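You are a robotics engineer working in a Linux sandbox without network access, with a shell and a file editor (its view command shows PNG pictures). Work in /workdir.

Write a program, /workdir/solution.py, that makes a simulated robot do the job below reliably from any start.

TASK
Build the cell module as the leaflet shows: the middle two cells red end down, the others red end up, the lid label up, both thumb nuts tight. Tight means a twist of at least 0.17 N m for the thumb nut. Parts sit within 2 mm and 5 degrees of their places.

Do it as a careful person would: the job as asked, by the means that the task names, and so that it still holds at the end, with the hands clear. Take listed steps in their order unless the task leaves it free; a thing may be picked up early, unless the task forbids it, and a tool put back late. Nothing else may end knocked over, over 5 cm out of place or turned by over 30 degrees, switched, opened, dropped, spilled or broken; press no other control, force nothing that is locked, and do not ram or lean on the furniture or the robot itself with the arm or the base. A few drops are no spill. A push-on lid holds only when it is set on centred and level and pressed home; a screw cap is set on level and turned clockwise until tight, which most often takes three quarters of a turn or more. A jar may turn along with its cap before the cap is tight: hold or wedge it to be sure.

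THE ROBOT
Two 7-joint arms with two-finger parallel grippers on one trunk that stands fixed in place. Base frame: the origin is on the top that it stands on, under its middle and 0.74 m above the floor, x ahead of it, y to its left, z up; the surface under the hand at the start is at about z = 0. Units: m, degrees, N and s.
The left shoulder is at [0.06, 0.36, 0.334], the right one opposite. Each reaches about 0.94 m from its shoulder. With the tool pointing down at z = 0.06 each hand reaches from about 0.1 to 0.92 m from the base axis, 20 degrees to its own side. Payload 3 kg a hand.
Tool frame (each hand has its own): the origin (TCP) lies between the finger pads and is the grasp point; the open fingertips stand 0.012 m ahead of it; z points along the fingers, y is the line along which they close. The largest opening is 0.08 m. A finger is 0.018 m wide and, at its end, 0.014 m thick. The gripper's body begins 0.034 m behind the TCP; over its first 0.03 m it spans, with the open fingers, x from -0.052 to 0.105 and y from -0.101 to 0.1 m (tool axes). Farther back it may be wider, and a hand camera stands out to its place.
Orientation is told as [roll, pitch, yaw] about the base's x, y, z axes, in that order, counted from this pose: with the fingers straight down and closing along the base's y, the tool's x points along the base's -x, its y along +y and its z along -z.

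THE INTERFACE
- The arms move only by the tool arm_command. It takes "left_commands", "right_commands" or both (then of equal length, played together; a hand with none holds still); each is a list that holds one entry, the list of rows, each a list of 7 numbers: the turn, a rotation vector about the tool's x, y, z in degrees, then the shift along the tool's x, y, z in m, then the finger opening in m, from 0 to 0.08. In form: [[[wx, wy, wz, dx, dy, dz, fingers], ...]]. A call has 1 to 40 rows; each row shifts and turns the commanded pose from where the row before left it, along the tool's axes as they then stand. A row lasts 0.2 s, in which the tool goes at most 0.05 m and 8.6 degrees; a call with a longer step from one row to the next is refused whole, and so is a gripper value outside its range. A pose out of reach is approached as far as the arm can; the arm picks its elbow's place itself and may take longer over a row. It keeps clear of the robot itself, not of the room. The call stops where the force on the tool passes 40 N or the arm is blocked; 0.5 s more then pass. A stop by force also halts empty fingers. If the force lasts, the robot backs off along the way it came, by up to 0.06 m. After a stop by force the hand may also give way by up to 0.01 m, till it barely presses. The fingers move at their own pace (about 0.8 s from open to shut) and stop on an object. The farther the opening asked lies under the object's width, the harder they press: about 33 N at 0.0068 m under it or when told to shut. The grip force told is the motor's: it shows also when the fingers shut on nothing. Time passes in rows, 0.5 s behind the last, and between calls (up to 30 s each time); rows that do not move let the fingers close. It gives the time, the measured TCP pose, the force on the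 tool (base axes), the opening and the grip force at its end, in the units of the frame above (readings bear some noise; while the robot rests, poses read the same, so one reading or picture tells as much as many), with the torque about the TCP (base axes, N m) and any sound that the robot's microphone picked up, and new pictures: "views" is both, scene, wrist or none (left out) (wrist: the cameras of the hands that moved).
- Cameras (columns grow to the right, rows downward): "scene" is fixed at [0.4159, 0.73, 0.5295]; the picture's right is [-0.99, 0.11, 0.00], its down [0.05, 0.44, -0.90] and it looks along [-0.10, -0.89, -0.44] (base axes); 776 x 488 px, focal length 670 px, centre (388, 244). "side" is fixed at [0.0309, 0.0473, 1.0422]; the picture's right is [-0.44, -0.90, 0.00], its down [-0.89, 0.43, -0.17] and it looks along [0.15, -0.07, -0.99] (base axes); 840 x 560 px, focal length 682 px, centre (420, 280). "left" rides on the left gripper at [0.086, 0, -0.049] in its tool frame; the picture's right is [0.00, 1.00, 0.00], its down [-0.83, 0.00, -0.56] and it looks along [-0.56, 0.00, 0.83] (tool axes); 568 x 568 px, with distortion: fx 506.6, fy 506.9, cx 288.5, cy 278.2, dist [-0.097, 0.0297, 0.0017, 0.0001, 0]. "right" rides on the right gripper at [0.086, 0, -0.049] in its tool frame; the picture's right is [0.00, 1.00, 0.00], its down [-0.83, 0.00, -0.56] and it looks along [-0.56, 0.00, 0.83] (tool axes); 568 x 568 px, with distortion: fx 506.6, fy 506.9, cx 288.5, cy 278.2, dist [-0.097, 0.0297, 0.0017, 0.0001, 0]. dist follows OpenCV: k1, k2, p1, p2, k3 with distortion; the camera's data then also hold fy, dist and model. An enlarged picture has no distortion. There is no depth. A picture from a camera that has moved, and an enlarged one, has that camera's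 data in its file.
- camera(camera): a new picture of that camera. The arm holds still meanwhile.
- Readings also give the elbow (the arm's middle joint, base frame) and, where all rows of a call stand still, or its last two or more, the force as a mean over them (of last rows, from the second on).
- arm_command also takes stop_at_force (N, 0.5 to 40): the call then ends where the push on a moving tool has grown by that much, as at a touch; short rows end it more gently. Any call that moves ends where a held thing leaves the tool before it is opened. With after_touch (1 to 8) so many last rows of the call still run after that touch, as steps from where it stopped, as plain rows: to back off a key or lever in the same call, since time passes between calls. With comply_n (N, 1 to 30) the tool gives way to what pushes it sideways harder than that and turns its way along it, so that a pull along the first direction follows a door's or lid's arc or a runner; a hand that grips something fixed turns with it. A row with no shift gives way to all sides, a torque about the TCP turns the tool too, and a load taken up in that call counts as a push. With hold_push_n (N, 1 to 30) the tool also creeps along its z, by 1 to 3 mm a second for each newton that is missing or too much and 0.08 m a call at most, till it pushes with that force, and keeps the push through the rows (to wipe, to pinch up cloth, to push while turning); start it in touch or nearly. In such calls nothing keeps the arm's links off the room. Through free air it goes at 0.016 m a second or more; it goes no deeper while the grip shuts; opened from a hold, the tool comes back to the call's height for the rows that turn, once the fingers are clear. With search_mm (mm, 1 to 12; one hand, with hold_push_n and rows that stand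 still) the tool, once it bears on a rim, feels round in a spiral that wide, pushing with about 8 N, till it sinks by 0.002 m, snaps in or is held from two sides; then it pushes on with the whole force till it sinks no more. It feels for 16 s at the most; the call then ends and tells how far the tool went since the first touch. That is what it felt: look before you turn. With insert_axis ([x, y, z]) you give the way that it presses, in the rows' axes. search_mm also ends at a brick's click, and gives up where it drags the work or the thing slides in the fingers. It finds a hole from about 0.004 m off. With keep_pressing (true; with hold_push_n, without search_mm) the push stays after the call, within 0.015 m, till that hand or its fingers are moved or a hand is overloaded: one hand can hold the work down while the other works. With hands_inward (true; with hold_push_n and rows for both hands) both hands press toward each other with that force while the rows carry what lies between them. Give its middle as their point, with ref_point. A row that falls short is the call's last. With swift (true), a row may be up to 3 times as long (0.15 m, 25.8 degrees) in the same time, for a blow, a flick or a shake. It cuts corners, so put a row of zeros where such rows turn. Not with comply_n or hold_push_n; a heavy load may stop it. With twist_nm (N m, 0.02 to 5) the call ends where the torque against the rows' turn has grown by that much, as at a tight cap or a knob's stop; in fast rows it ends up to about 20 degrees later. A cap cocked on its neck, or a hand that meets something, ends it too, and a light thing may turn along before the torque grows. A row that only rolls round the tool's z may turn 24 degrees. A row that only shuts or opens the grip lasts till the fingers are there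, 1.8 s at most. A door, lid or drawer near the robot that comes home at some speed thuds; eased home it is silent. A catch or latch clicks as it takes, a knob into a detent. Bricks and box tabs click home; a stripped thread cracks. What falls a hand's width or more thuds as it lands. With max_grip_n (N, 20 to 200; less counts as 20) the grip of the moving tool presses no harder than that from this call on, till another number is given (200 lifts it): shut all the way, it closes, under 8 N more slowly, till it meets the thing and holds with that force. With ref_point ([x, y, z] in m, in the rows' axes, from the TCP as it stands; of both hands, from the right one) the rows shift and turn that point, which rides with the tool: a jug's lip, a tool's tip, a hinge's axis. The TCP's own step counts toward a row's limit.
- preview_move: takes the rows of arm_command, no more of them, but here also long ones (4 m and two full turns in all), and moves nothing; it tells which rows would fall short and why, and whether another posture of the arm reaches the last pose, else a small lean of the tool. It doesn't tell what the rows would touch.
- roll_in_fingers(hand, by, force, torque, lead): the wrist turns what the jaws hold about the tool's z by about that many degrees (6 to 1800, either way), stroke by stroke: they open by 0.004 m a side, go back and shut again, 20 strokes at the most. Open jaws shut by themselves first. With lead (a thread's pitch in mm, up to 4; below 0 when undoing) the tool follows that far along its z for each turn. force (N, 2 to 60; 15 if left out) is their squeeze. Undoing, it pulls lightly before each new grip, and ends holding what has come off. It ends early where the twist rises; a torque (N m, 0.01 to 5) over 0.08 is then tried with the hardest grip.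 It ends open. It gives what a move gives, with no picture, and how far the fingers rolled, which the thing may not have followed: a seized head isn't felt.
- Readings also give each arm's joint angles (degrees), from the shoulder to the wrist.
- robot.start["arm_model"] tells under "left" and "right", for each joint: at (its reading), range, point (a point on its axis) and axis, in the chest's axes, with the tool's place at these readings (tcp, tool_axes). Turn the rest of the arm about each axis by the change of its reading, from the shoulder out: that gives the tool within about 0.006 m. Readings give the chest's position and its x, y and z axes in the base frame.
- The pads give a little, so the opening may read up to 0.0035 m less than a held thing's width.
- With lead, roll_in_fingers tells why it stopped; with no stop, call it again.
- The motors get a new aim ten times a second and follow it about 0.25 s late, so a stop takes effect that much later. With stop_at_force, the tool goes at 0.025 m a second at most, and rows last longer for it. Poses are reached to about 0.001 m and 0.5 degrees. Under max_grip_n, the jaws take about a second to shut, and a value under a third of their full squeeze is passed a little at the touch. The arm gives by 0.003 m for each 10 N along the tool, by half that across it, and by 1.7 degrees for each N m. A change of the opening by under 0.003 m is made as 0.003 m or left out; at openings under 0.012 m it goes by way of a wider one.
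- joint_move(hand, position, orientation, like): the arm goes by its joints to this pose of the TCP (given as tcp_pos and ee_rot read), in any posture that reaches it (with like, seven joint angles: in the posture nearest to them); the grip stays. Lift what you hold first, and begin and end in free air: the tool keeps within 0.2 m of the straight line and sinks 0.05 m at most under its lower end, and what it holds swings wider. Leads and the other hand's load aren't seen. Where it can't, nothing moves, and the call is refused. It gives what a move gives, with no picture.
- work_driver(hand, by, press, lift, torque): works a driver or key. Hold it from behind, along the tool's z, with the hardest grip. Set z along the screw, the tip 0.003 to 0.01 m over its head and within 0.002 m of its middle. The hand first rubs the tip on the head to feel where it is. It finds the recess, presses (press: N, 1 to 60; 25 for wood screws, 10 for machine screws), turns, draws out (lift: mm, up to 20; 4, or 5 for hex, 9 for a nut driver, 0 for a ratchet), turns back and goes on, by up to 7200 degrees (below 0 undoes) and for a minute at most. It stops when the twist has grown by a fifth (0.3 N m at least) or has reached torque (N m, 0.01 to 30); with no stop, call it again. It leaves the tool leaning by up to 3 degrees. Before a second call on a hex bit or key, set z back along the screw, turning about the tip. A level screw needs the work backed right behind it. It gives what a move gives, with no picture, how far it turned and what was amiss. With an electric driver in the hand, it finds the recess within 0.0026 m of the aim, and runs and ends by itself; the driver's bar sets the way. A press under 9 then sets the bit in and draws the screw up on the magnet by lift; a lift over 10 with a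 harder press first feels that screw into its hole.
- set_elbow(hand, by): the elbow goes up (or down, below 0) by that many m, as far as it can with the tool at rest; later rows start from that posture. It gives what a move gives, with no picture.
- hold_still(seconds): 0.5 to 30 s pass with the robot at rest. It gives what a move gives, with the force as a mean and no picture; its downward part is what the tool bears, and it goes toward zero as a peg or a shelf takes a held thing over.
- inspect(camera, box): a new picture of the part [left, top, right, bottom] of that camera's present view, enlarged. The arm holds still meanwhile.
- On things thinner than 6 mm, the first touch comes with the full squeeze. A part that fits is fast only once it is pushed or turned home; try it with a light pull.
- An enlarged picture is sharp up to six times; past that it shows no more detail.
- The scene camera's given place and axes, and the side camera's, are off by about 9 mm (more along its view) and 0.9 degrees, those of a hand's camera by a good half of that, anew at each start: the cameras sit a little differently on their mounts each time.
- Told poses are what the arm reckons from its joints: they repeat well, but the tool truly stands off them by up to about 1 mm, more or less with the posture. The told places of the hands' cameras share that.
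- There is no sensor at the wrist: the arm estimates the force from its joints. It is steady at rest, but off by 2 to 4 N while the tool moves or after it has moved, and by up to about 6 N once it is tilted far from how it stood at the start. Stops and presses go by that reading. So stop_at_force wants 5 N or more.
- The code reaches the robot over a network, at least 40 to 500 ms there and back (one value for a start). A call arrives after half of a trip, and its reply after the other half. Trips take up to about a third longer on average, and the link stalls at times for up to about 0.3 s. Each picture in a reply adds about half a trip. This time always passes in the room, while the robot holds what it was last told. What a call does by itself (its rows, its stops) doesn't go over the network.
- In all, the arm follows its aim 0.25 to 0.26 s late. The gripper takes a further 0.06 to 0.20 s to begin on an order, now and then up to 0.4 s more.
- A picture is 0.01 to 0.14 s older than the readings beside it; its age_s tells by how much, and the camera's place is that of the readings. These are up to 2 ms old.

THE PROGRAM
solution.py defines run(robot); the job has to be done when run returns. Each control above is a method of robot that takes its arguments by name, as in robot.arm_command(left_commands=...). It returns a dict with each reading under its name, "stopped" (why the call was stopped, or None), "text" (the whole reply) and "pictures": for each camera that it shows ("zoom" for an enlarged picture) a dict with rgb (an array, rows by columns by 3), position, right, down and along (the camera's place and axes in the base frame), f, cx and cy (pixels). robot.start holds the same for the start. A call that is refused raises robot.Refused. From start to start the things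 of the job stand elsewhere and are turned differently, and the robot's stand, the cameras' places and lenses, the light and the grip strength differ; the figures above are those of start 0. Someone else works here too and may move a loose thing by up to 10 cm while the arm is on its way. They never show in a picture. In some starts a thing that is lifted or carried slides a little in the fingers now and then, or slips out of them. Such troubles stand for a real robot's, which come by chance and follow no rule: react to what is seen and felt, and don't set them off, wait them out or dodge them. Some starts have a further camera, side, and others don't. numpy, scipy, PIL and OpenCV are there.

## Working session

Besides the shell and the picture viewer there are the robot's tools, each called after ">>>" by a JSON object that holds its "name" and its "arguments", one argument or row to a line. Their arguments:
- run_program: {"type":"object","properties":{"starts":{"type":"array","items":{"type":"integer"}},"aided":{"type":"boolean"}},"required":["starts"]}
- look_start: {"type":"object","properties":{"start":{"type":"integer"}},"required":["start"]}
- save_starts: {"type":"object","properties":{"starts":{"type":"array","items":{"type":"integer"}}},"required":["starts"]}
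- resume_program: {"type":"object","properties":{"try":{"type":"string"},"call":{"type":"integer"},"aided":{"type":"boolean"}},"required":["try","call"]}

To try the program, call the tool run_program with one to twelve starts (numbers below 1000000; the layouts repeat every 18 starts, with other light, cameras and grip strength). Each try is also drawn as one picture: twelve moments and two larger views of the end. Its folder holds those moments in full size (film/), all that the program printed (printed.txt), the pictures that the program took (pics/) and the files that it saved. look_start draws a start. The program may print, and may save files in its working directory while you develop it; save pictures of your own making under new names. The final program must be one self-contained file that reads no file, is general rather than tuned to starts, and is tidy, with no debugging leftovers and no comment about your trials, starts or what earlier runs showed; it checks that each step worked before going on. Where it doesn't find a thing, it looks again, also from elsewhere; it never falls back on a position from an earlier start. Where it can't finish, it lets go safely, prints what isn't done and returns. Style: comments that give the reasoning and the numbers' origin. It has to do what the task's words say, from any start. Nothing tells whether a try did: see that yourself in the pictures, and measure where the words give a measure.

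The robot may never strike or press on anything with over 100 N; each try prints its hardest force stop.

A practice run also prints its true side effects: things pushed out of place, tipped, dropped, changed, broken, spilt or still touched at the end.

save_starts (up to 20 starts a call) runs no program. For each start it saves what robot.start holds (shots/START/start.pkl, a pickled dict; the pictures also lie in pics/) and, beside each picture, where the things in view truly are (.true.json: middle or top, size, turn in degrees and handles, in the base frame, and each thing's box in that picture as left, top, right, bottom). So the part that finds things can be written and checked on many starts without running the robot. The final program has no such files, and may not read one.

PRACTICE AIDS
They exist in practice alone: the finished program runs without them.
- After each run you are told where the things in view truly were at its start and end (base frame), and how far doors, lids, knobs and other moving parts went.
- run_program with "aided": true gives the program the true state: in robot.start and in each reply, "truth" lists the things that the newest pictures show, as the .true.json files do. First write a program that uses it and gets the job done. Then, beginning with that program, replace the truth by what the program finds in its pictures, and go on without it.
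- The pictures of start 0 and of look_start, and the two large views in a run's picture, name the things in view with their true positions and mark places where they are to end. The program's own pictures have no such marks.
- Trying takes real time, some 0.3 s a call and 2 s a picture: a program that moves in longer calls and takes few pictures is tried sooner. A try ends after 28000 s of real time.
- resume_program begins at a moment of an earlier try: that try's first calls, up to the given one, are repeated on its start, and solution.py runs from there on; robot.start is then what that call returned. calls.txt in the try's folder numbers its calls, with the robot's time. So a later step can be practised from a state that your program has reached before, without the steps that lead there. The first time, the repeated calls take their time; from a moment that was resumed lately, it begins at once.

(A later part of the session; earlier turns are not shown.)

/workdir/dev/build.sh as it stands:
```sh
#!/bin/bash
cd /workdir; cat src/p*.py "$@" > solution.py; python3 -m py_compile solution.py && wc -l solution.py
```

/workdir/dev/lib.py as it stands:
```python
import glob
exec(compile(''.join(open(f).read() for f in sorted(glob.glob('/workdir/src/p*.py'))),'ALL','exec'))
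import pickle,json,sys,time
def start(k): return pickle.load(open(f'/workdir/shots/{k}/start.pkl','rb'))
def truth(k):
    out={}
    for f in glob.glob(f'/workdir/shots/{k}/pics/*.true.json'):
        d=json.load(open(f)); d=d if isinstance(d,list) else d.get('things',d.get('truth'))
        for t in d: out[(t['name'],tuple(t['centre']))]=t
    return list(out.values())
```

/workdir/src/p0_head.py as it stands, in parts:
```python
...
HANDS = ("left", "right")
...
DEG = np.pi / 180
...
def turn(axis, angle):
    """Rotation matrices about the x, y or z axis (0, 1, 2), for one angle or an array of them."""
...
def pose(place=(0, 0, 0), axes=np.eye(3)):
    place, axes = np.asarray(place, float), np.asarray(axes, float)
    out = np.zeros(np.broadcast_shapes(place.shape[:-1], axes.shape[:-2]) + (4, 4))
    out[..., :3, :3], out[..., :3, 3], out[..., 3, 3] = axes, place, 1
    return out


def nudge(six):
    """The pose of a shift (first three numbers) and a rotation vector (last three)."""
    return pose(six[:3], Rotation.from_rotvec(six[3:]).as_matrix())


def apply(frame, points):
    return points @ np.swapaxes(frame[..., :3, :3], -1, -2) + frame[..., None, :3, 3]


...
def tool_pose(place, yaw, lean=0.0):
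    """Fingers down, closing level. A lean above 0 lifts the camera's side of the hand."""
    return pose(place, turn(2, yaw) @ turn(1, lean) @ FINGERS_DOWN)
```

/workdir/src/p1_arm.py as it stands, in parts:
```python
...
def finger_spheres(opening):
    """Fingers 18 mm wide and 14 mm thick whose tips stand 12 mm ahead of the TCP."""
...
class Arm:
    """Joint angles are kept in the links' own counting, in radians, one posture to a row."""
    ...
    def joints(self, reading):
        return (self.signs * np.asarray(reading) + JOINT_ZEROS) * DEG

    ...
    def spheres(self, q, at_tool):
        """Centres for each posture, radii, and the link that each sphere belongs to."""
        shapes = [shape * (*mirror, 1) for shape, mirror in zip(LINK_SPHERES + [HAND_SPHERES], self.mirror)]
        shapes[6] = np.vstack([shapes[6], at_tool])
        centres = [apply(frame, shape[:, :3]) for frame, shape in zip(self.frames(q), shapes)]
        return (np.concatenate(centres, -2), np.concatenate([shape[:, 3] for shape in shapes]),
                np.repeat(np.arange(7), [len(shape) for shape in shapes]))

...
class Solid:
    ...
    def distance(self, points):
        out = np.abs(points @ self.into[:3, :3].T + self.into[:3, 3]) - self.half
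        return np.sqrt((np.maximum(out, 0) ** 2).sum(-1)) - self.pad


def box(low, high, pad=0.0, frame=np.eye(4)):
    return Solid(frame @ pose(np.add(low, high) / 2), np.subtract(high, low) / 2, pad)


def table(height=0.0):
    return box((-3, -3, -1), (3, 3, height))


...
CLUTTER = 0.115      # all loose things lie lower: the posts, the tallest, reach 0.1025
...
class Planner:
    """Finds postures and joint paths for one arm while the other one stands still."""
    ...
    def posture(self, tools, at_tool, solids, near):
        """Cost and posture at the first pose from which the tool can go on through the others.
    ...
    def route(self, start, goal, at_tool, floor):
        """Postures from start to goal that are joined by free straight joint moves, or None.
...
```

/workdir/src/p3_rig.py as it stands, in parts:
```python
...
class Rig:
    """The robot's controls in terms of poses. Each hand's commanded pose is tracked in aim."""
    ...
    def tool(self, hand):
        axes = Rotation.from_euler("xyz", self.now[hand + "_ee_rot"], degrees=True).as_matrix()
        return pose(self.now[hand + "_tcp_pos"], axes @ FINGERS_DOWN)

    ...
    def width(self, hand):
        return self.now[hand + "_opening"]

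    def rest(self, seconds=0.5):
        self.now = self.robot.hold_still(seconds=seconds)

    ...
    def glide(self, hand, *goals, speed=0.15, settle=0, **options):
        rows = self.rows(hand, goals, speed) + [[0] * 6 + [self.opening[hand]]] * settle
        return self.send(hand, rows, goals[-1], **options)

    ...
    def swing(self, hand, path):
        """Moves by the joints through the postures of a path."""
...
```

```bash
cd /workdir && cat > dev/x_survey.py <<'EOF'

import pickle,time
def leaflet_solid(t):
    F=pose(list(t['centre'][:2])+[0],turn(2,(t['yaw']+90)*DEG))@pose((-.0965,0,0),turn(1,36*DEG))
    return box((0,-.21,0),(.12,.21,.328),.008,F)
def run(robot):
    rig=Rig(robot); A=rig.arms; OT={'left':'right','right':'left'}; F=finger_spheres(.08); D=[]
    T=robot.start['truth']; seen={}
    c=np.vstack([(lambda s:np.c_[s[0],s[1]])(A[h].spheres(rig.joints(h),F)) for h in HANDS])
    walls=[box((max(.62,(c[:,0]+c[:,3]).max()+.02),-3,-1),(3,3,3)),box((-3,-3,-1),(3,min(-.51,(c[:,1]-c[:,3]).min()-.02),3))]
    furn=walls+[box((.35,-1,0),(1,1.5,.28))]
    def planner(h): return Planner(A[h],A[OT[h]],rig.joints(OT[h]),furn)
    def goq(h,q): rig.swing(h,planner(h).route(rig.joints(h),q,F,CLUTTER))
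    def snap(h,tag):
        rig.rest(); r=robot.camera(camera=h)
        D.append(dict(tag=tag,h=h,tool=rig.tool(h),pic=r['pictures'][h],truth=r['truth'],q={k:rig.joints(k) for k in HANDS},opening=rig.width(h)))
        for t in r['truth']: seen[(t['name'],round(t['centre'][0],2),round(t['centre'][1],2))]=t
    def go(h,W):
        r=planner(h).posture(W[None],F,[table()],rig.joints(h))
        if r is not None: goq(h,r[1]); return r[1]
    try:
        for h in HANDS:
            W=rig.tool(h); W[0,3]-=.05; W[2,3]=.4; rig.glide(h,W)
        spots={'right':(.38,-.33,.42),'left':(.37,.2,.42)}
        for h in('right','left'):
            q=planner(h).posture(tool_pose(spots[h],0)[None],F,[table()],rig.joints(h))[1]
            for a in(140,70,0,-70,-140):
                q[6]=a*DEG; goq(h,q); snap(h,'pan')
        T=list(seen.values())
        furn[2:]=[leaflet_solid([t for t in T if t['name']=='leaflet'][0])]
        if min(t['centre'][1] for t in T)<-.5: furn[1]=box((-3,-3,-1),(3,-.9,3))
        todo=[t for t in T if t['name'] in('battery cell','thumb nut','contact plate','module lid') and t['centre'][1]<.5]
        case=[t for t in T if t['name']=='cell case'][0]
        rng=np.random.default_rng(int(abs(case['centre'][0])*1000))
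        for h in('left','right'):
            goq(OT[h],np.array([0,-30,0,-100,0,70,45])*DEG)
            for a in(0,90,180,270):
                go(h,tool_pose((*case['centre'][:2],.19 if a%180 else .16),(case['yaw']+a)*DEG)) is not None and snap(h,'case')
            for t in list(todo):
                if h=='left' and rng.random()<.3 and t['centre'][1]<.2: continue
                slab=t['name'] in('contact plate','module lid')
                for lean,yw in itertools.product((0,20,40),rng.permutation(t['yaw']+np.arange(0,360,180 if slab else 30))):
                    if go(h,tool_pose((*t['centre'][:2],.14+lean*.0005),yw*DEG,lean*DEG)) is not None:
                        snap(h,t['name']); todo.remove(t); break
        print('left over',[(t['name'],t['centre']) for t in todo],'views',len(D),'clock',rig.now['clock'])
    finally:
        pickle.dump(D,open('data.pkl','wb'))
EOF
dev/build.sh dev/x_survey.py
```

```text
491 solution.py
```

>>> {"name": "run_program", "arguments": {
  "starts": [0,1,7,8,10,17],
  "aided": true
}}

```text
start 0: the program ran to its end; ended at 169 s after 90 calls; force stops 0; side effects: none; picture: runs/009_start0/film.png
truly, at the start (base frame, m): cell case middle [0.132, -0.04, 0.051], turned 8.0 degrees; battery cell middle [0.066, 0.198, 0.035], turned 142.0 degrees; battery cell middle [0.206, 0.134, 0.041], turned -79.0 degrees; battery cell middle [0.245, 0.192, 0.041], turned -79.0 degrees; battery cell middle [0.215, 0.084, 0.041], turned -79.0 degrees; battery cell middle [0.255, 0.143, 0.041], turned -79.0 degrees; battery cell middle [0.256, -0.024, 0.035], turned 134.0 degrees; contact plate middle [0.136, -0.18, 0.004], turned -8.0 degrees; module lid middle [0.259, -0.279, 0.006], turned -173.0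 degrees; thumb nut middle [0.301, -0.192, 0.007], turned -126.0 degrees; thumb nut middle [0.328, -0.05, 0.007], turned -87.0 degrees; leaflet middle [0.546, -0.005, 0.133], turned -99.0 degrees; cell block middle [0.23, 0.138, 0.012], turned -79.0 degrees
truly, at the end (base frame, m): cell case middle [0.132, -0.04, 0.051], turned 8.0 degrees; battery cell middle [0.066, 0.198, 0.035], turned 142.0 degrees; battery cell middle [0.206, 0.134, 0.041], turned -79.0 degrees; battery cell middle [0.245, 0.192, 0.041], turned -79.0 degrees; battery cell middle [0.215, 0.084, 0.041], turned -79.0 degrees; battery cell middle [0.255, 0.143, 0.041], turned -79.0 degrees; battery cell middle [0.256, -0.024, 0.035], turned 134.0 degrees; contact plate middle [0.136, -0.18, 0.004], turned -8.0 degrees; module lid middle [0.259, -0.279, 0.006], turned -173.0 degrees; thumb nut middle [0.301, -0.192, 0.007], turned -126.0 degrees; thumb nut middle [0.328, -0.05, 0.007], turned -87.0 degrees; leaflet middle [0.546, -0.005, 0.133], turned -99.0 degrees; cell block middle [0.23, 0.138, 0.012], turned -79.0 degrees
left over [] views 27 clock 168.1

start 1: the program crashed; ended at 96 s after 63 calls; force stops 0; side effects: none; picture: runs/009_start1/film.png
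truly, at the start (base frame, m): cell case middle [0.233, 0.019, 0.051], turned 60.0 degrees; battery cell middle [0.179, 0.401, 0.035], turned 109.0 degrees; battery cell middle [0.149, 0.227, 0.041], turned -91.0 degrees; battery cell middle [0.201, 0.276, 0.041], turned -91.0 degrees; battery cell middle [0.148, 0.177, 0.041], turned -91.0 degrees; battery cell middle [0.199, 0.226, 0.041], turned -91.0 degrees; battery cell middle [0.318, 0.165, 0.035], turned 133.0 degrees; contact plate middle [0.127, -0.189, 0.004], turned 92.0 degrees; module lid middle [0.266, -0.123, 0.006], turned -72.0 degrees; thumb nut middle [0.357, 0.102, 0.007], turned 99.0 degrees; thumb nut middle [0.391, 0.018, 0.007], turned 173.0 degrees; leaflet middle [0.558, 0.021, 0.133], turned -95.0 degrees
truly, at the end (base frame, m): cell case middle [0.233, 0.019, 0.051], turned 60.0 degrees; battery cell middle [0.179, 0.401, 0.035], turned 109.0 degrees; battery cell middle [0.149, 0.227, 0.041], turned -91.0 degrees; battery cell middle [0.201, 0.276, 0.041], turned -91.0 degrees; battery cell middle [0.148, 0.177, 0.041], turned -91.0 degrees; battery cell middle [0.199, 0.226, 0.041], turned -91.0 degrees; battery cell middle [0.318, 0.165, 0.035], turned 133.0 degrees; contact plate middle [0.127, -0.189, 0.004], turned 92.0 degrees; module lid middle [0.266, -0.123, 0.006], turned -72.0 degrees; thumb nut middle [0.357, 0.102, 0.007], turned 99.0 degrees; thumb nut middle [0.391, 0.018, 0.007], turned 173.0 degrees; leaflet middle [0.558, 0.021, 0.133], turned -95.0 degrees
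Traceback (most recent call last):
  File "solution.py", line 487, in run
    if go(h,tool_pose((*t['centre'][:2],.14+lean*.0005),yw*DEG,lean*DEG)) is not None:
       ~~^^^^^^^^^^^^^^^^^^^^^^^^^^^^^^^^^^^^^^^^^^^^^^^^^^^^^^^^^^^^^^^^
  File "solution.py", line 464, in go
    if r is not None: goq(h,r[1]); return r[1]
                      ~~~^^^^^^^^
  File "solution.py", line 457, in goq
    def goq(h,q): rig.swing(h,planner(h).route(rig.joints(h),q,F,CLUTTER))
                  ~~~~~~~~~^^^^^^^^^^^^^^^^^^^^^^^^^^^^^^^^^^^^^^^^^^^^^^^
  File "solution.py", line 439, in swing
    raise Setback(f"a move was refused: {refusal}") from None
<run_path>.Setback: a move was refused: it found no way there; nothing moved

start 7: the program ran to its end; ended at 158 s after 96 calls; force stops 0; side effects: none; picture: runs/009_start7/film.png
truly, at the start (base frame, m): cell case middle [0.185, -0.081, 0.051], turned -38.0 degrees; battery cell middle [0.098, 0.019, 0.035], turned -82.0 degrees; battery cell middle [0.287, 0.032, 0.041], turned -89.0 degrees; battery cell middle [0.336, 0.083, 0.041], turned -89.0 degrees; battery cell middle [0.288, -0.018, 0.041], turned -89.0 degrees; battery cell middle [0.337, 0.033, 0.041], turned -89.0 degrees; battery cell middle [0.331, -0.087, 0.035], turned -69.0 degrees; contact plate middle [0.163, -0.219, 0.004], turned -23.0 degrees; module lid middle [0.227, -0.378, 0.006], turned 105.0 degrees; thumb nut middle [0.281, -0.092, 0.007], turned 82.0 degrees; thumb nut middle [0.343, -0.152, 0.007], turned 108.0 degrees; leaflet middle [0.559, -0.225, 0.133], turned -83.0 degrees; cell block middle [0.312, 0.033, 0.012], turned -89.0 degrees
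truly, at the end (base frame, m): cell case middle [0.185, -0.081, 0.051], turned -38.0 degrees; battery cell middle [0.098, 0.019, 0.035], turned -82.0 degrees; battery cell middle [0.287, 0.032, 0.041], turned -89.0 degrees; battery cell middle [0.336, 0.083, 0.041], turned -89.0 degrees; battery cell middle [0.288, -0.018, 0.041], turned -89.0 degrees; battery cell middle [0.337, 0.033, 0.041], turned -89.0 degrees; battery cell middle [0.331, -0.087, 0.035], turned -69.0 degrees; contact plate middle [0.163, -0.219, 0.004], turned -23.0 degrees; module lid middle [0.227, -0.378, 0.006], turned 105.0 degrees; thumb nut middle [0.281, -0.092, 0.007], turned 82.0 degrees; thumb nut middle [0.343, -0.152, 0.007], turned 108.0 degrees; leaflet middle [0.582, -0.229, 0.133], turned -87.0 degrees; cell block middle [0.312, 0.033, 0.012], turned -89.0 degrees
left over [] views 28 clock 157.4

start 8: the program ran to its end; ended at 153 s after 91 calls; force stops 0; side effects: none; picture: runs/009_start8/film.png
truly, at the start (base frame, m): cell case middle [0.269, -0.01, 0.051], turned 0.0 degrees; battery cell middle [0.185, 0.287, 0.035], turned -9.0 degrees; battery cell middle [0.285, 0.199, 0.041], turned -100.0 degrees; battery cell middle [0.343, 0.24, 0.041], turned -100.0 degrees; battery cell middle [0.277, 0.15, 0.041], turned -100.0 degrees; battery cell middle [0.335, 0.191, 0.041], turned -100.0 degrees; battery cell middle [0.468, 0.132, 0.035], turned 45.0 degrees; contact plate middle [0.127, -0.212, 0.004], turned -33.0 degrees; module lid middle [0.285, -0.169, 0.006], turned -157.0 degrees; thumb nut middle [0.304, 0.077, 0.007], turned 98.0 degrees; thumb nut middle [0.399, -0.023, 0.007], turned -148.0 degrees; leaflet middle [0.61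, 0.048, 0.133], turned -90.0 degrees; cell block middle [0.31, 0.195, 0.012], turned -100.0 degrees
truly, at the end (base frame, m): cell case middle [0.269, -0.01, 0.051], turned 0.0 degrees; battery cell middle [0.185, 0.287, 0.035], turned -9.0 degrees; battery cell middle [0.285, 0.199, 0.041], turned -100.0 degrees; battery cell middle [0.343, 0.24, 0.041], turned -100.0 degrees; battery cell middle [0.277, 0.15, 0.041], turned -100.0 degrees; battery cell middle [0.335, 0.191, 0.041], turned -100.0 degrees; battery cell middle [0.468, 0.132, 0.035], turned 45.0 degrees; contact plate middle [0.127, -0.212, 0.004], turned -33.0 degrees; module lid middle [0.285, -0.169, 0.006], turned -157.0 degrees; thumb nut middle [0.304, 0.077, 0.007], turned 98.0 degrees; thumb nut middle [0.399, -0.023, 0.007], turned -148.0 degrees; cell block middle [0.31, 0.195, 0.012], turned -100.0 degrees; leaflet middle [0.61, 0.048, 0.133], turned -90.0 degrees
left over [] views 28 clock 152.8

start 10: the program ran to its end; ended at 163 s after 96 calls; force stops 0; side effects: none; picture: runs/009_start10/film.png
truly, at the start (base frame, m): cell case middle [0.191, 0.069, 0.051], turned -26.0 degrees; battery cell middle [0.189, 0.398, 0.035], turned 66.0 degrees; battery cell middle [0.146, 0.238, 0.041], turned -108.0 degrees; battery cell middle [0.209, 0.27, 0.041], turned -108.0 degrees; battery cell middle [0.131, 0.19, 0.041], turned -108.0 degrees; battery cell middle [0.194, 0.223, 0.041], turned -108.0 degrees; battery cell middle [0.32, 0.202, 0.035], turned -162.0 degrees; contact plate middle [0.17, -0.088, 0.004], turned -9.0 degrees; module lid middle [0.337, -0.167, 0.006], turned 65.0 degrees; thumb nut middle [0.357, 0.152, 0.007], turned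 129.0 degrees; thumb nut middle [0.373, -0.021, 0.007], turned 29.0 degrees; leaflet middle [0.55, 0.057, 0.133], turned -95.0 degrees
truly, at the end (base frame, m): cell case middle [0.191, 0.069, 0.051], turned -26.0 degrees; battery cell middle [0.189, 0.398, 0.035], turned 66.0 degrees; battery cell middle [0.146, 0.238, 0.041], turned -108.0 degrees; battery cell middle [0.209, 0.27, 0.041], turned -108.0 degrees; battery cell middle [0.131, 0.19, 0.041], turned -108.0 degrees; battery cell middle [0.194, 0.223, 0.041], turned -108.0 degrees; battery cell middle [0.32, 0.202, 0.035], turned -162.0 degrees; contact plate middle [0.17, -0.088, 0.004], turned -9.0 degrees; module lid middle [0.337, -0.167, 0.006], turned 65.0 degrees; thumb nut middle [0.357, 0.152, 0.007], turned 129.0 degrees; thumb nut middle [0.373, -0.021, 0.007], turned 29.0 degrees; cell block middle [0.17, 0.23, 0.012], turned -108.0 degrees; leaflet middle [0.55, 0.057, 0.133], turned -95.0 degrees
left over [] views 28 clock 162.4

start 17: the program ran to its end; ended at 164 s after 88 calls; force stops 0; side effects: none; picture: runs/009_start17/film.png
truly, at the start (base frame, m): cell case middle [0.336, -0.642, 0.051], turned -104.0 degrees; battery cell middle [0.116, -0.155, 0.035], turned 87.0 degrees; battery cell middle [0.28, -0.251, 0.041], turned -85.0 degrees; battery cell middle [0.325, -0.197, 0.041], turned -85.0 degrees; battery cell middle [0.284, -0.3, 0.041], turned -85.0 degrees; battery cell middle [0.329, -0.246, 0.041], turned -85.0 degrees; battery cell middle [0.3, -0.368, 0.035], turned 51.0 degrees; contact plate middle [0.174, -0.452, 0.004], turned 111.0 degrees; module lid middle [0.096, -0.634, 0.006], turned 96.0 degrees; thumb nut middle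 [0.299, -0.424, 0.007], turned -159.0 degrees; thumb nut middle [0.302, -0.506, 0.007], turned -94.0 degrees; leaflet middle [0.524, -0.526, 0.133], turned -94.0 degrees; cell block middle [0.304, -0.248, 0.012], turned -85.0 degrees
truly, at the end (base frame, m): cell case middle [0.336, -0.642, 0.051], turned -104.0 degrees; battery cell middle [0.116, -0.155, 0.035], turned 87.0 degrees; battery cell middle [0.28, -0.251, 0.041], turned -85.0 degrees; battery cell middle [0.325, -0.197, 0.041], turned -85.0 degrees; battery cell middle [0.284, -0.3, 0.041], turned -85.0 degrees; battery cell middle [0.329, -0.246, 0.041], turned -85.0 degrees; battery cell middle [0.3, -0.368, 0.035], turned 51.0 degrees; contact plate middle [0.174, -0.452, 0.004], turned 111.0 degrees; module lid middle [0.096, -0.634, 0.006], turned 96.0 degrees; thumb nut middle [0.299, -0.424, 0.007], turned -159.0 degrees; thumb nut middle [0.302, -0.506, 0.007], turned -94.0 degrees; leaflet middle [0.527, -0.522, 0.133], turned -94.0 degrees
left over [] views 24 clock 163.2
```

```bash
cd /workdir; ls runs
```

```text
002_start0
003_start3
004_start3
005_start3
006_start3
007_start3
008_start11
009_start0
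009_start1
009_start10
009_start17
009_start7
009_start8
```

```bash
cd /workdir && cat > /tmp/a.py <<'EOF'
exec(open('dev/lib.py').read())
for k in(7,17):
    D=pickle.load(open(f'runs/009_start{k}/data.pkl','rb')); s=start(k)
    print(k,s['left_tcp_pos'],s['right_tcp_pos'])
    last=None
    for i,d in enumerate(D):
        l=[(t['centre'],t['yaw']) for t in d['truth'] if t['name']=='leaflet']
        print(i,d['tag'][:4],d['h'][0],np.round(d['tool'][:3,3],2),l if l!=last else '',end=' | '); last=l or last
    print()
D=pickle.load(open(f'runs/009_start1/data.pkl','rb'))
for d in D[-2:]: print(d['tag'],d['h'],d['tool'][:3,3],np.round(d['q'][d['h']]/DEG))
EOF
python3 /tmp/a.py; tail -3 runs/009_start1/calls.txt
```

```text
7 [0.5586, 0.0434, 0.3057] [0.5141, -0.433, 0.3619]
0 pan r [ 0.38 -0.33  0.42] [([0.559, -0.225, 0.133], -83.0)] | 1 pan r [ 0.38 -0.33  0.42]  | 2 pan r [ 0.38 -0.33  0.42]  | 3 pan r [ 0.38 -0.33  0.42]  | 4 pan r [ 0.38 -0.33  0.42]  | 5 pan l [0.37 0.2  0.42]  | 6 pan l [0.37 0.2  0.42]  | 7 pan l [0.37 0.2  0.42]  | 8 pan l [0.37 0.2  0.42]  | 9 pan l [0.37 0.2  0.42]  | 10 case l [ 0.19 -0.08  0.16]  | 11 case l [ 0.18 -0.08  0.19]  | 12 case l [ 0.19 -0.08  0.16]  | 13 case l [ 0.18 -0.08  0.19]  | 14 batt l [0.29 0.03 0.14]  | 15 batt l [ 0.33 -0.09  0.14]  | 16 cont l [ 0.16 -0.22  0.14]  | 17 thum l [ 0.28 -0.09  0.14]  | 18 thum l [ 0.34 -0.15  0.14]  | 19 case r [ 0.19 -0.08  0.16]  | 20 case r [ 0.18 -0.08  0.19]  | 21 case r [ 0.18 -0.08  0.16]  | 22 case r [ 0.18 -0.08  0.19]  | 23 batt r [0.1  0.02 0.14] [] | 24 batt r [0.34 0.08 0.14]  | 25 batt r [ 0.29 -0.02  0.14]  | 26 batt r [0.34 0.03 0.14]  | 27 modu r [ 0.23 -0.38  0.14] [([0.582, -0.229, 0.133], -87.0)] | 
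17 [0.6154, -0.013, 0.32] [0.3485, -0.5219, 0.3036]
0 pan r [ 0.38 -0.33  0.42] [([0.524, -0.526, 0.133], -94.0)] | 1 pan r [ 0.38 -0.33  0.42]  | 2 pan r [ 0.38 -0.33  0.42]  | 3 pan r [ 0.38 -0.33  0.42]  | 4 pan r [ 0.38 -0.33  0.42]  | 5 pan l [0.37 0.2  0.42]  | 6 pan l [0.37 0.2  0.42]  | 7 pan l [0.37 0.2  0.42]  | 8 pan l [0.37 0.2  0.42]  | 9 pan l [0.37 0.2  0.42]  | 10 batt l [ 0.12 -0.15  0.14] [] | 11 batt l [ 0.3  -0.37  0.14]  | 12 thum l [ 0.3  -0.42  0.15]  | 13 thum l [ 0.3  -0.51  0.16]  | 14 case r [ 0.34 -0.64  0.16]  | 15 case r [ 0.34 -0.64  0.19]  | 16 case r [ 0.34 -0.64  0.16]  | 17 case r [ 0.34 -0.64  0.19]  | 18 batt r [ 0.28 -0.25  0.14] [([0.527, -0.522, 0.133], -94.0)] | 19 batt r [ 0.32 -0.2   0.14]  | 20 batt r [ 0.28 -0.3   0.14]  | 21 batt r [ 0.33 -0.25  0.14]  | 22 cont r [ 0.17 -0.45  0.16]  | 23 modu r [ 0.1  -0.63  0.15]  | 
battery cell left [0.2007 0.2761 0.14  ] [  15.  -16.  -36. -168.  158.  207.  106.]
battery cell left [0.1477 0.1765 0.1402] [  -2.  -12.  -54. -161.  159.  207.  130.]
60 90.7 s hold_still
61 90.8 s camera
62 95.4 s joint_move
```

```bash
cd /workdir && cat > /tmp/a.py <<'EOF'
import sys; __name__='m'
exec(open('dev/t_reach.py').read())
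for k,rng_ in((7,range(23,28)),(17,range(11,19))):
    D=pickle.load(open(f'runs/009_start{k}/data.pkl','rb')); s=start(k); A={h:Arm(h,s) for h in HANDS}; F=finger_spheres(.08)
    L=furn(k)[0]
    for i in rng_:
        h=D[i]['h']; o='left' if h=='right' else 'right'
        if D[i-1]['h']!=h: continue
        P=Planner(A[h],A[o],D[i]['q'][o],[L,box((.64,-3,-1),(3,3,3)),box((-3,-3,-1),(3,-.56 if k==7 else -.9,3))])
        path=P.route(D[i-1]['q'][h],D[i]['q'][h],F,CLUTTER)
        q=np.vstack([np.linspace(a,b,100) for a,b in zip(path,path[1:])]); c,r,l=A[h].spheres(q,F); d=L.distance(c.reshape(-1,3)).reshape(len(q),-1)-r+.008
        j=np.unravel_index(d.argmin(),d.shape)
        print(k,i,h,len(path),'min',round(d.min()*1000),'at',j[0],'link',l[j[1]],np.round(c[j],2),np.round(D[i]['q'][h]/DEG))
EOF
python3 /tmp/a.py; grep -n . runs/009_start7/calls.txt | tail -12
```

```text
7 23 right 2 min 274 at 31 link 6 [ 0.24 -0.02  0.23] [  77.   -6.    8. -160.    2.  154.    0.]
7 24 right 2 min 142 at 99 link 6 [0.38 0.01 0.19] [  54.   14.    4. -133.   -2.  146.   73.]
7 25 right 2 min 142 at 0 link 6 [0.38 0.01 0.19] [  56.   -1.    0. -154.    0.  153.  130.]
7 26 right 3 min 141 at 199 link 6 [0.38 0.05 0.13] [ 116.   16.  -58. -140.   26.  146.  140.]
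7 27 right 5 min 10 at 99 link 6 [ 0.61 -0.12  0.26] [-132.   18.  138. -168.  154.  208.  151.]
17 11 left 3 min 95 at 134 link 6 [ 0.51 -0.29  0.27] [-72.  53.   0. -66.  -0. 118. 132.]
17 12 left 2 min 134 at 22 link 6 [ 0.39 -0.37  0.19] [-67.  53.  -9. -71.  13. 143. 214.]
17 13 left 3 min 97 at 99 link 6 [ 0.45 -0.45  0.23] [-54.  77. -43. -46.  35. 150. 240.]
17 15 right 2 min 105 at 1 link 6 [ 0.42 -0.66  0.22] [ -46.  -12.    0. -156.    0.  144.   13.]
17 16 right 2 min 104 at 99 link 6 [ 0.42 -0.66  0.21] [ -48.   -7.    3. -157.    0.  150.  -77.]
17 17 right 2 min 104 at 0 link 6 [ 0.42 -0.66  0.21] [  10.  -21.  -59. -155.  -29.  140. -146.]
17 18 right 3 min 30 at 59 link 6 [ 0.58 -0.44  0.27] [ 113.   14.  -96. -154. -152.  210.   92.]
85:85 138.3 s hold_still
86:86 138.5 s camera
87:87 140.7 s joint_move
88:88 142.4 s joint_move
89:89 143.6 s hold_still
90:90 143.9 s camera
91:91 147.4 s joint_move
92:92 150.8 s joint_move
93:93 154.1 s joint_move
94:94 156.2 s joint_move
95:95 157.4 s hold_still
96:96 157.6 s camera
```

View /workdir/runs/009_start7/film.png

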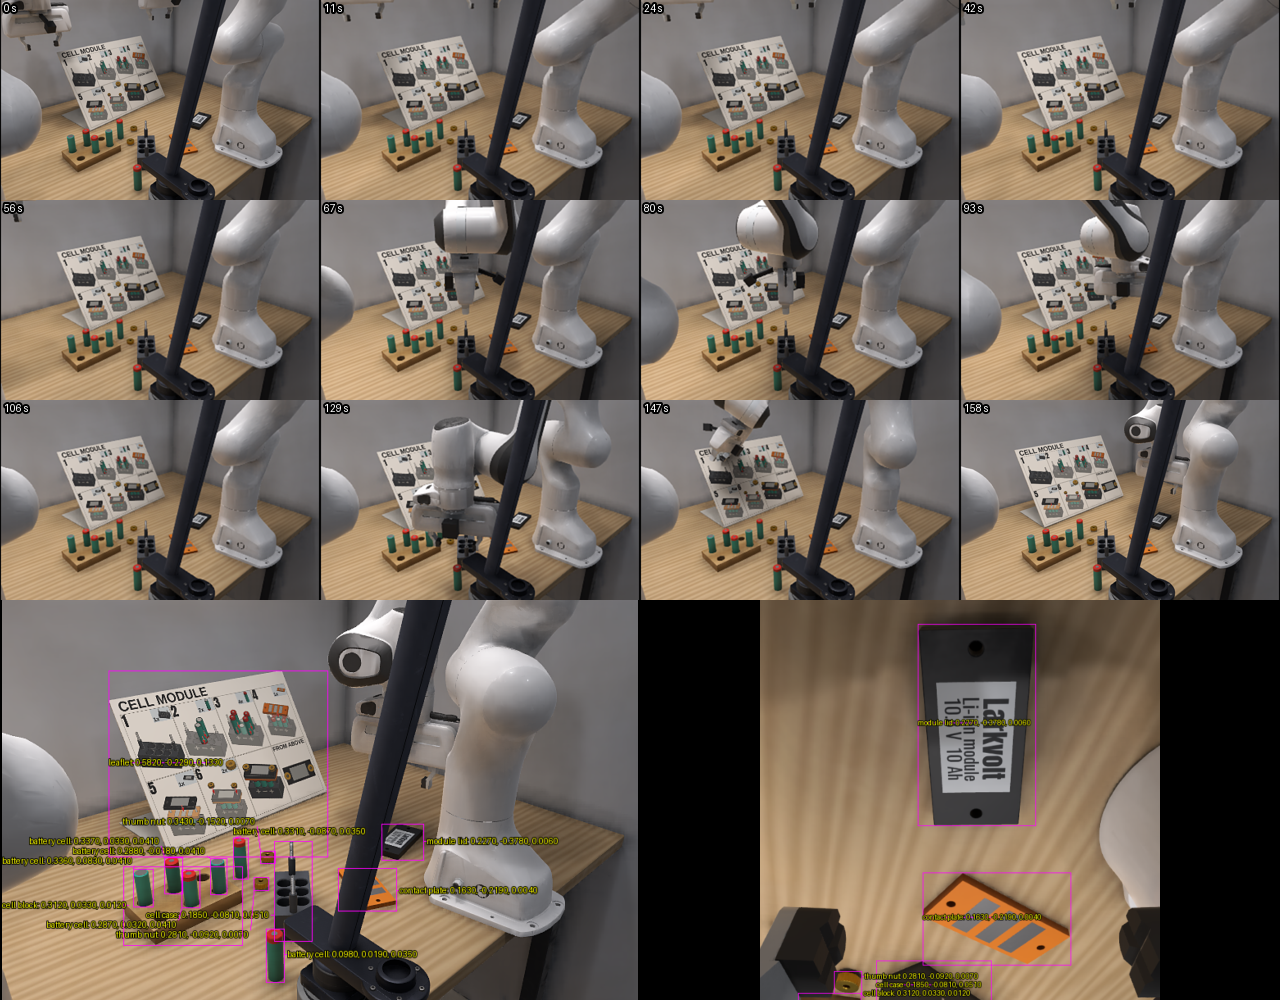

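```bash
cd /workdir && cat > /tmp/a.py <<'EOF'
import pickle,cv2,numpy as np
rows=[]
for k in(8,10,17):
    D=pickle.load(open(f'runs/009_start{k}/data.pkl','rb'))
    t=[cv2.resize(d['pic']['rgb'],(340,340),interpolation=cv2.INTER_AREA) for d in D[:10]]
    rows+=[np.hstack(t[:5]),np.hstack(t[5:])]
cv2.imwrite('v/m.png',np.vstack(rows)[...,::-1])
EOF
python3 /tmp/a.py
```

```text
(no output)
```

View /workdir/v/m.png

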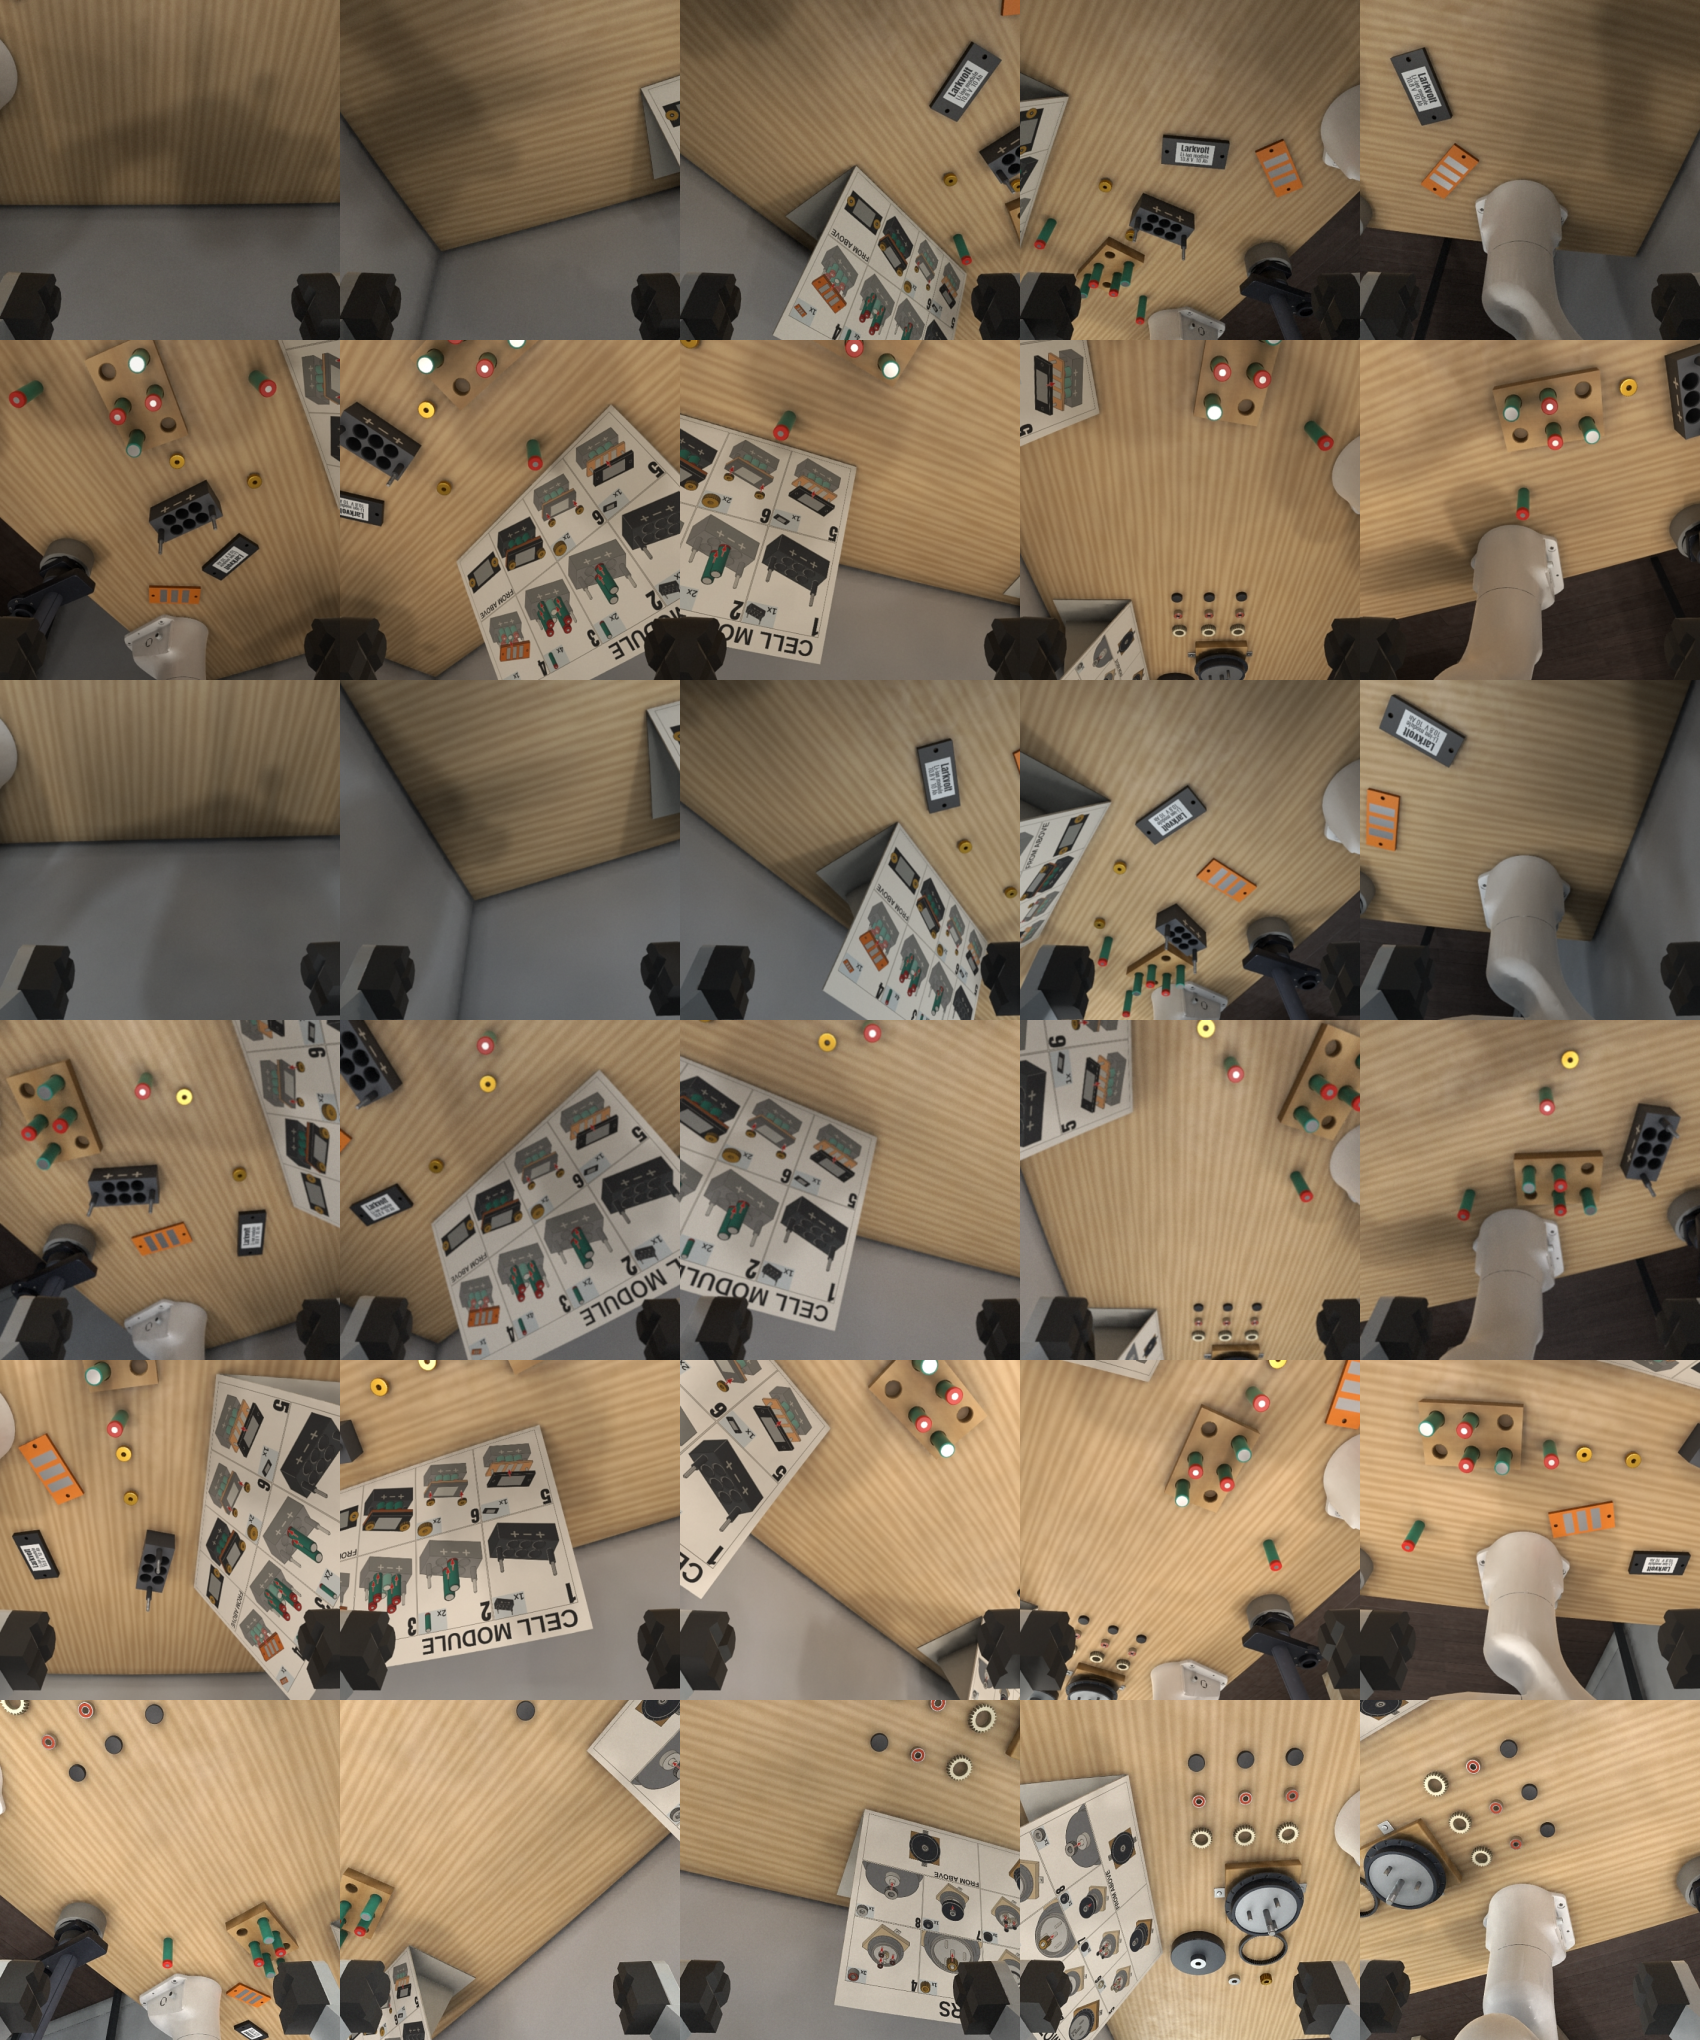

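```bash
cd /workdir && cat > src/p2_vision.py <<'EOF'


# ---------------------------------------------------------------- pictures

# Where a hand's camera should sit in the tool frame; the true mount is fitted as a correction to it.
MOUNT = pose((0.086, 0, -0.0488), Rotation.from_euler("xyz", [-34.2, 0, 90], degrees=True).as_matrix())


class Lens:
    """What is learnt about one hand's camera: its mount and the colour that it gives the table."""

    def __init__(self):
        self.fix = np.zeros(6)
        self.wood = None


class View:
    def __init__(self, picture, tool, lens):
        self.lens, self.rgb = lens, picture["rgb"]
        # The picture's axes are told more finely than the tool's.
        axes = Rotation.from_matrix(np.stack([picture[k] for k in ("right", "down", "along")], 1)).as_matrix()
        self.tool = pose(tool[:3, 3], axes @ MOUNT[:3, :3].T)
        self.matrix = np.array([[picture["f"], 0, picture["cx"]], [0, picture["fy"], picture["cy"]], [0, 0, 1]])
        self.dist = np.array(picture["dist"], float)
        self.smooth = cv2.GaussianBlur(self.rgb.astype(np.float32), (0, 0), 0.8)

    def camera(self, fix=None):
        return self.tool @ MOUNT @ nudge(self.lens.fix if fix is None else fix)

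    def project(self, points, fix=None):
        camera = self.camera(fix)
        seen = (points - camera[:3, 3]) @ camera[:3, :3]
        x, y = np.moveaxis(np.clip(seen[..., :2] / np.maximum(seen[..., 2:], 1e-3), -1, 1), -1, 0)
        k1, k2, p1, p2, k3 = self.dist
        r = x * x + y * y
        gain = 1 + r * (k1 + r * (k2 + r * k3))
        bent = np.stack([x * gain + 2 * p1 * x * y + p2 * (r + 2 * x * x),
                         y * gain + p1 * (r + 2 * y * y) + 2 * p2 * x * y], -1)
        return bent * np.diag(self.matrix)[:2] + self.matrix[:2, 2]

    def ground(self, pixels, height):
        """Where the rays through these pixels come down to a height."""
        flat = cv2.undistortPoints(np.reshape(pixels, (-1, 1, 2)).astype(float), self.matrix, self.dist)[:, 0]
        camera = self.camera()
        rays = np.c_[flat, np.ones(len(flat))] @ camera[:3, :3].T
        return camera[:3, 3] + rays * ((height - camera[2, 3]) / np.minimum(rays[:, 2:], -0.05))
EOF
cat >> dev/lib.py <<'EOF'
def load(path):
    D=pickle.load(open(path,'rb')); L={h:Lens() for h in HANDS}
    for d in D: d['v']=View(d['pic'],d['tool'],L[d['h']])
    return D,L
EOF
cat > /tmp/a.py <<'EOF'
exec(open('dev/lib.py').read())
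tiles=[]
for k,i in((8,7),(10,6),(10,2),(17,1)):
    D,L=load(f'runs/009_start{k}/data.pkl'); d=D[i]; v=d['v']; im=v.rgb.copy()
    t=[t for t in d['truth'] if t['name']=='leaflet'][0]
    F=pose(t['centre'][:2]+[0],turn(2,(t['yaw']+90)*DEG))
    for col,run in(((255,0,0),.193),((0,255,0),.135)):
        P=np.array([(-.0965,-.21,0),(-.0965,.21,0),(-.0965+run,.21,.265),(-.0965+run,-.21,.265),(-.0965,-.21,0),(.0965,-.21,0),(.0965,.21,0),(-.0965,.21,0)])
        Q=np.vstack([np.linspace(a,b,30) for a,b in zip(P,P[1:])])
        cv2.polylines(im,[v.project(apply(F,Q)).astype(int)],False,col,1)
    tiles.append(im)
cv2.imwrite('v/m.png',np.vstack([np.hstack(tiles[:2]),np.hstack(tiles[2:])])[...,::-1])
EOF
python3 /tmp/a.py
```

```text
Traceback (most recent call last):
  File "/tmp/a.py", line 5, in <module>
    t=[t for t in d['truth'] if t['name']=='leaflet'][0]
      ~~~~~~~~~~~~~~~~~~~~~~~~~~~~~~~~~~~~~~~~~~~~~~~^^^
IndexError: list index out of range
```

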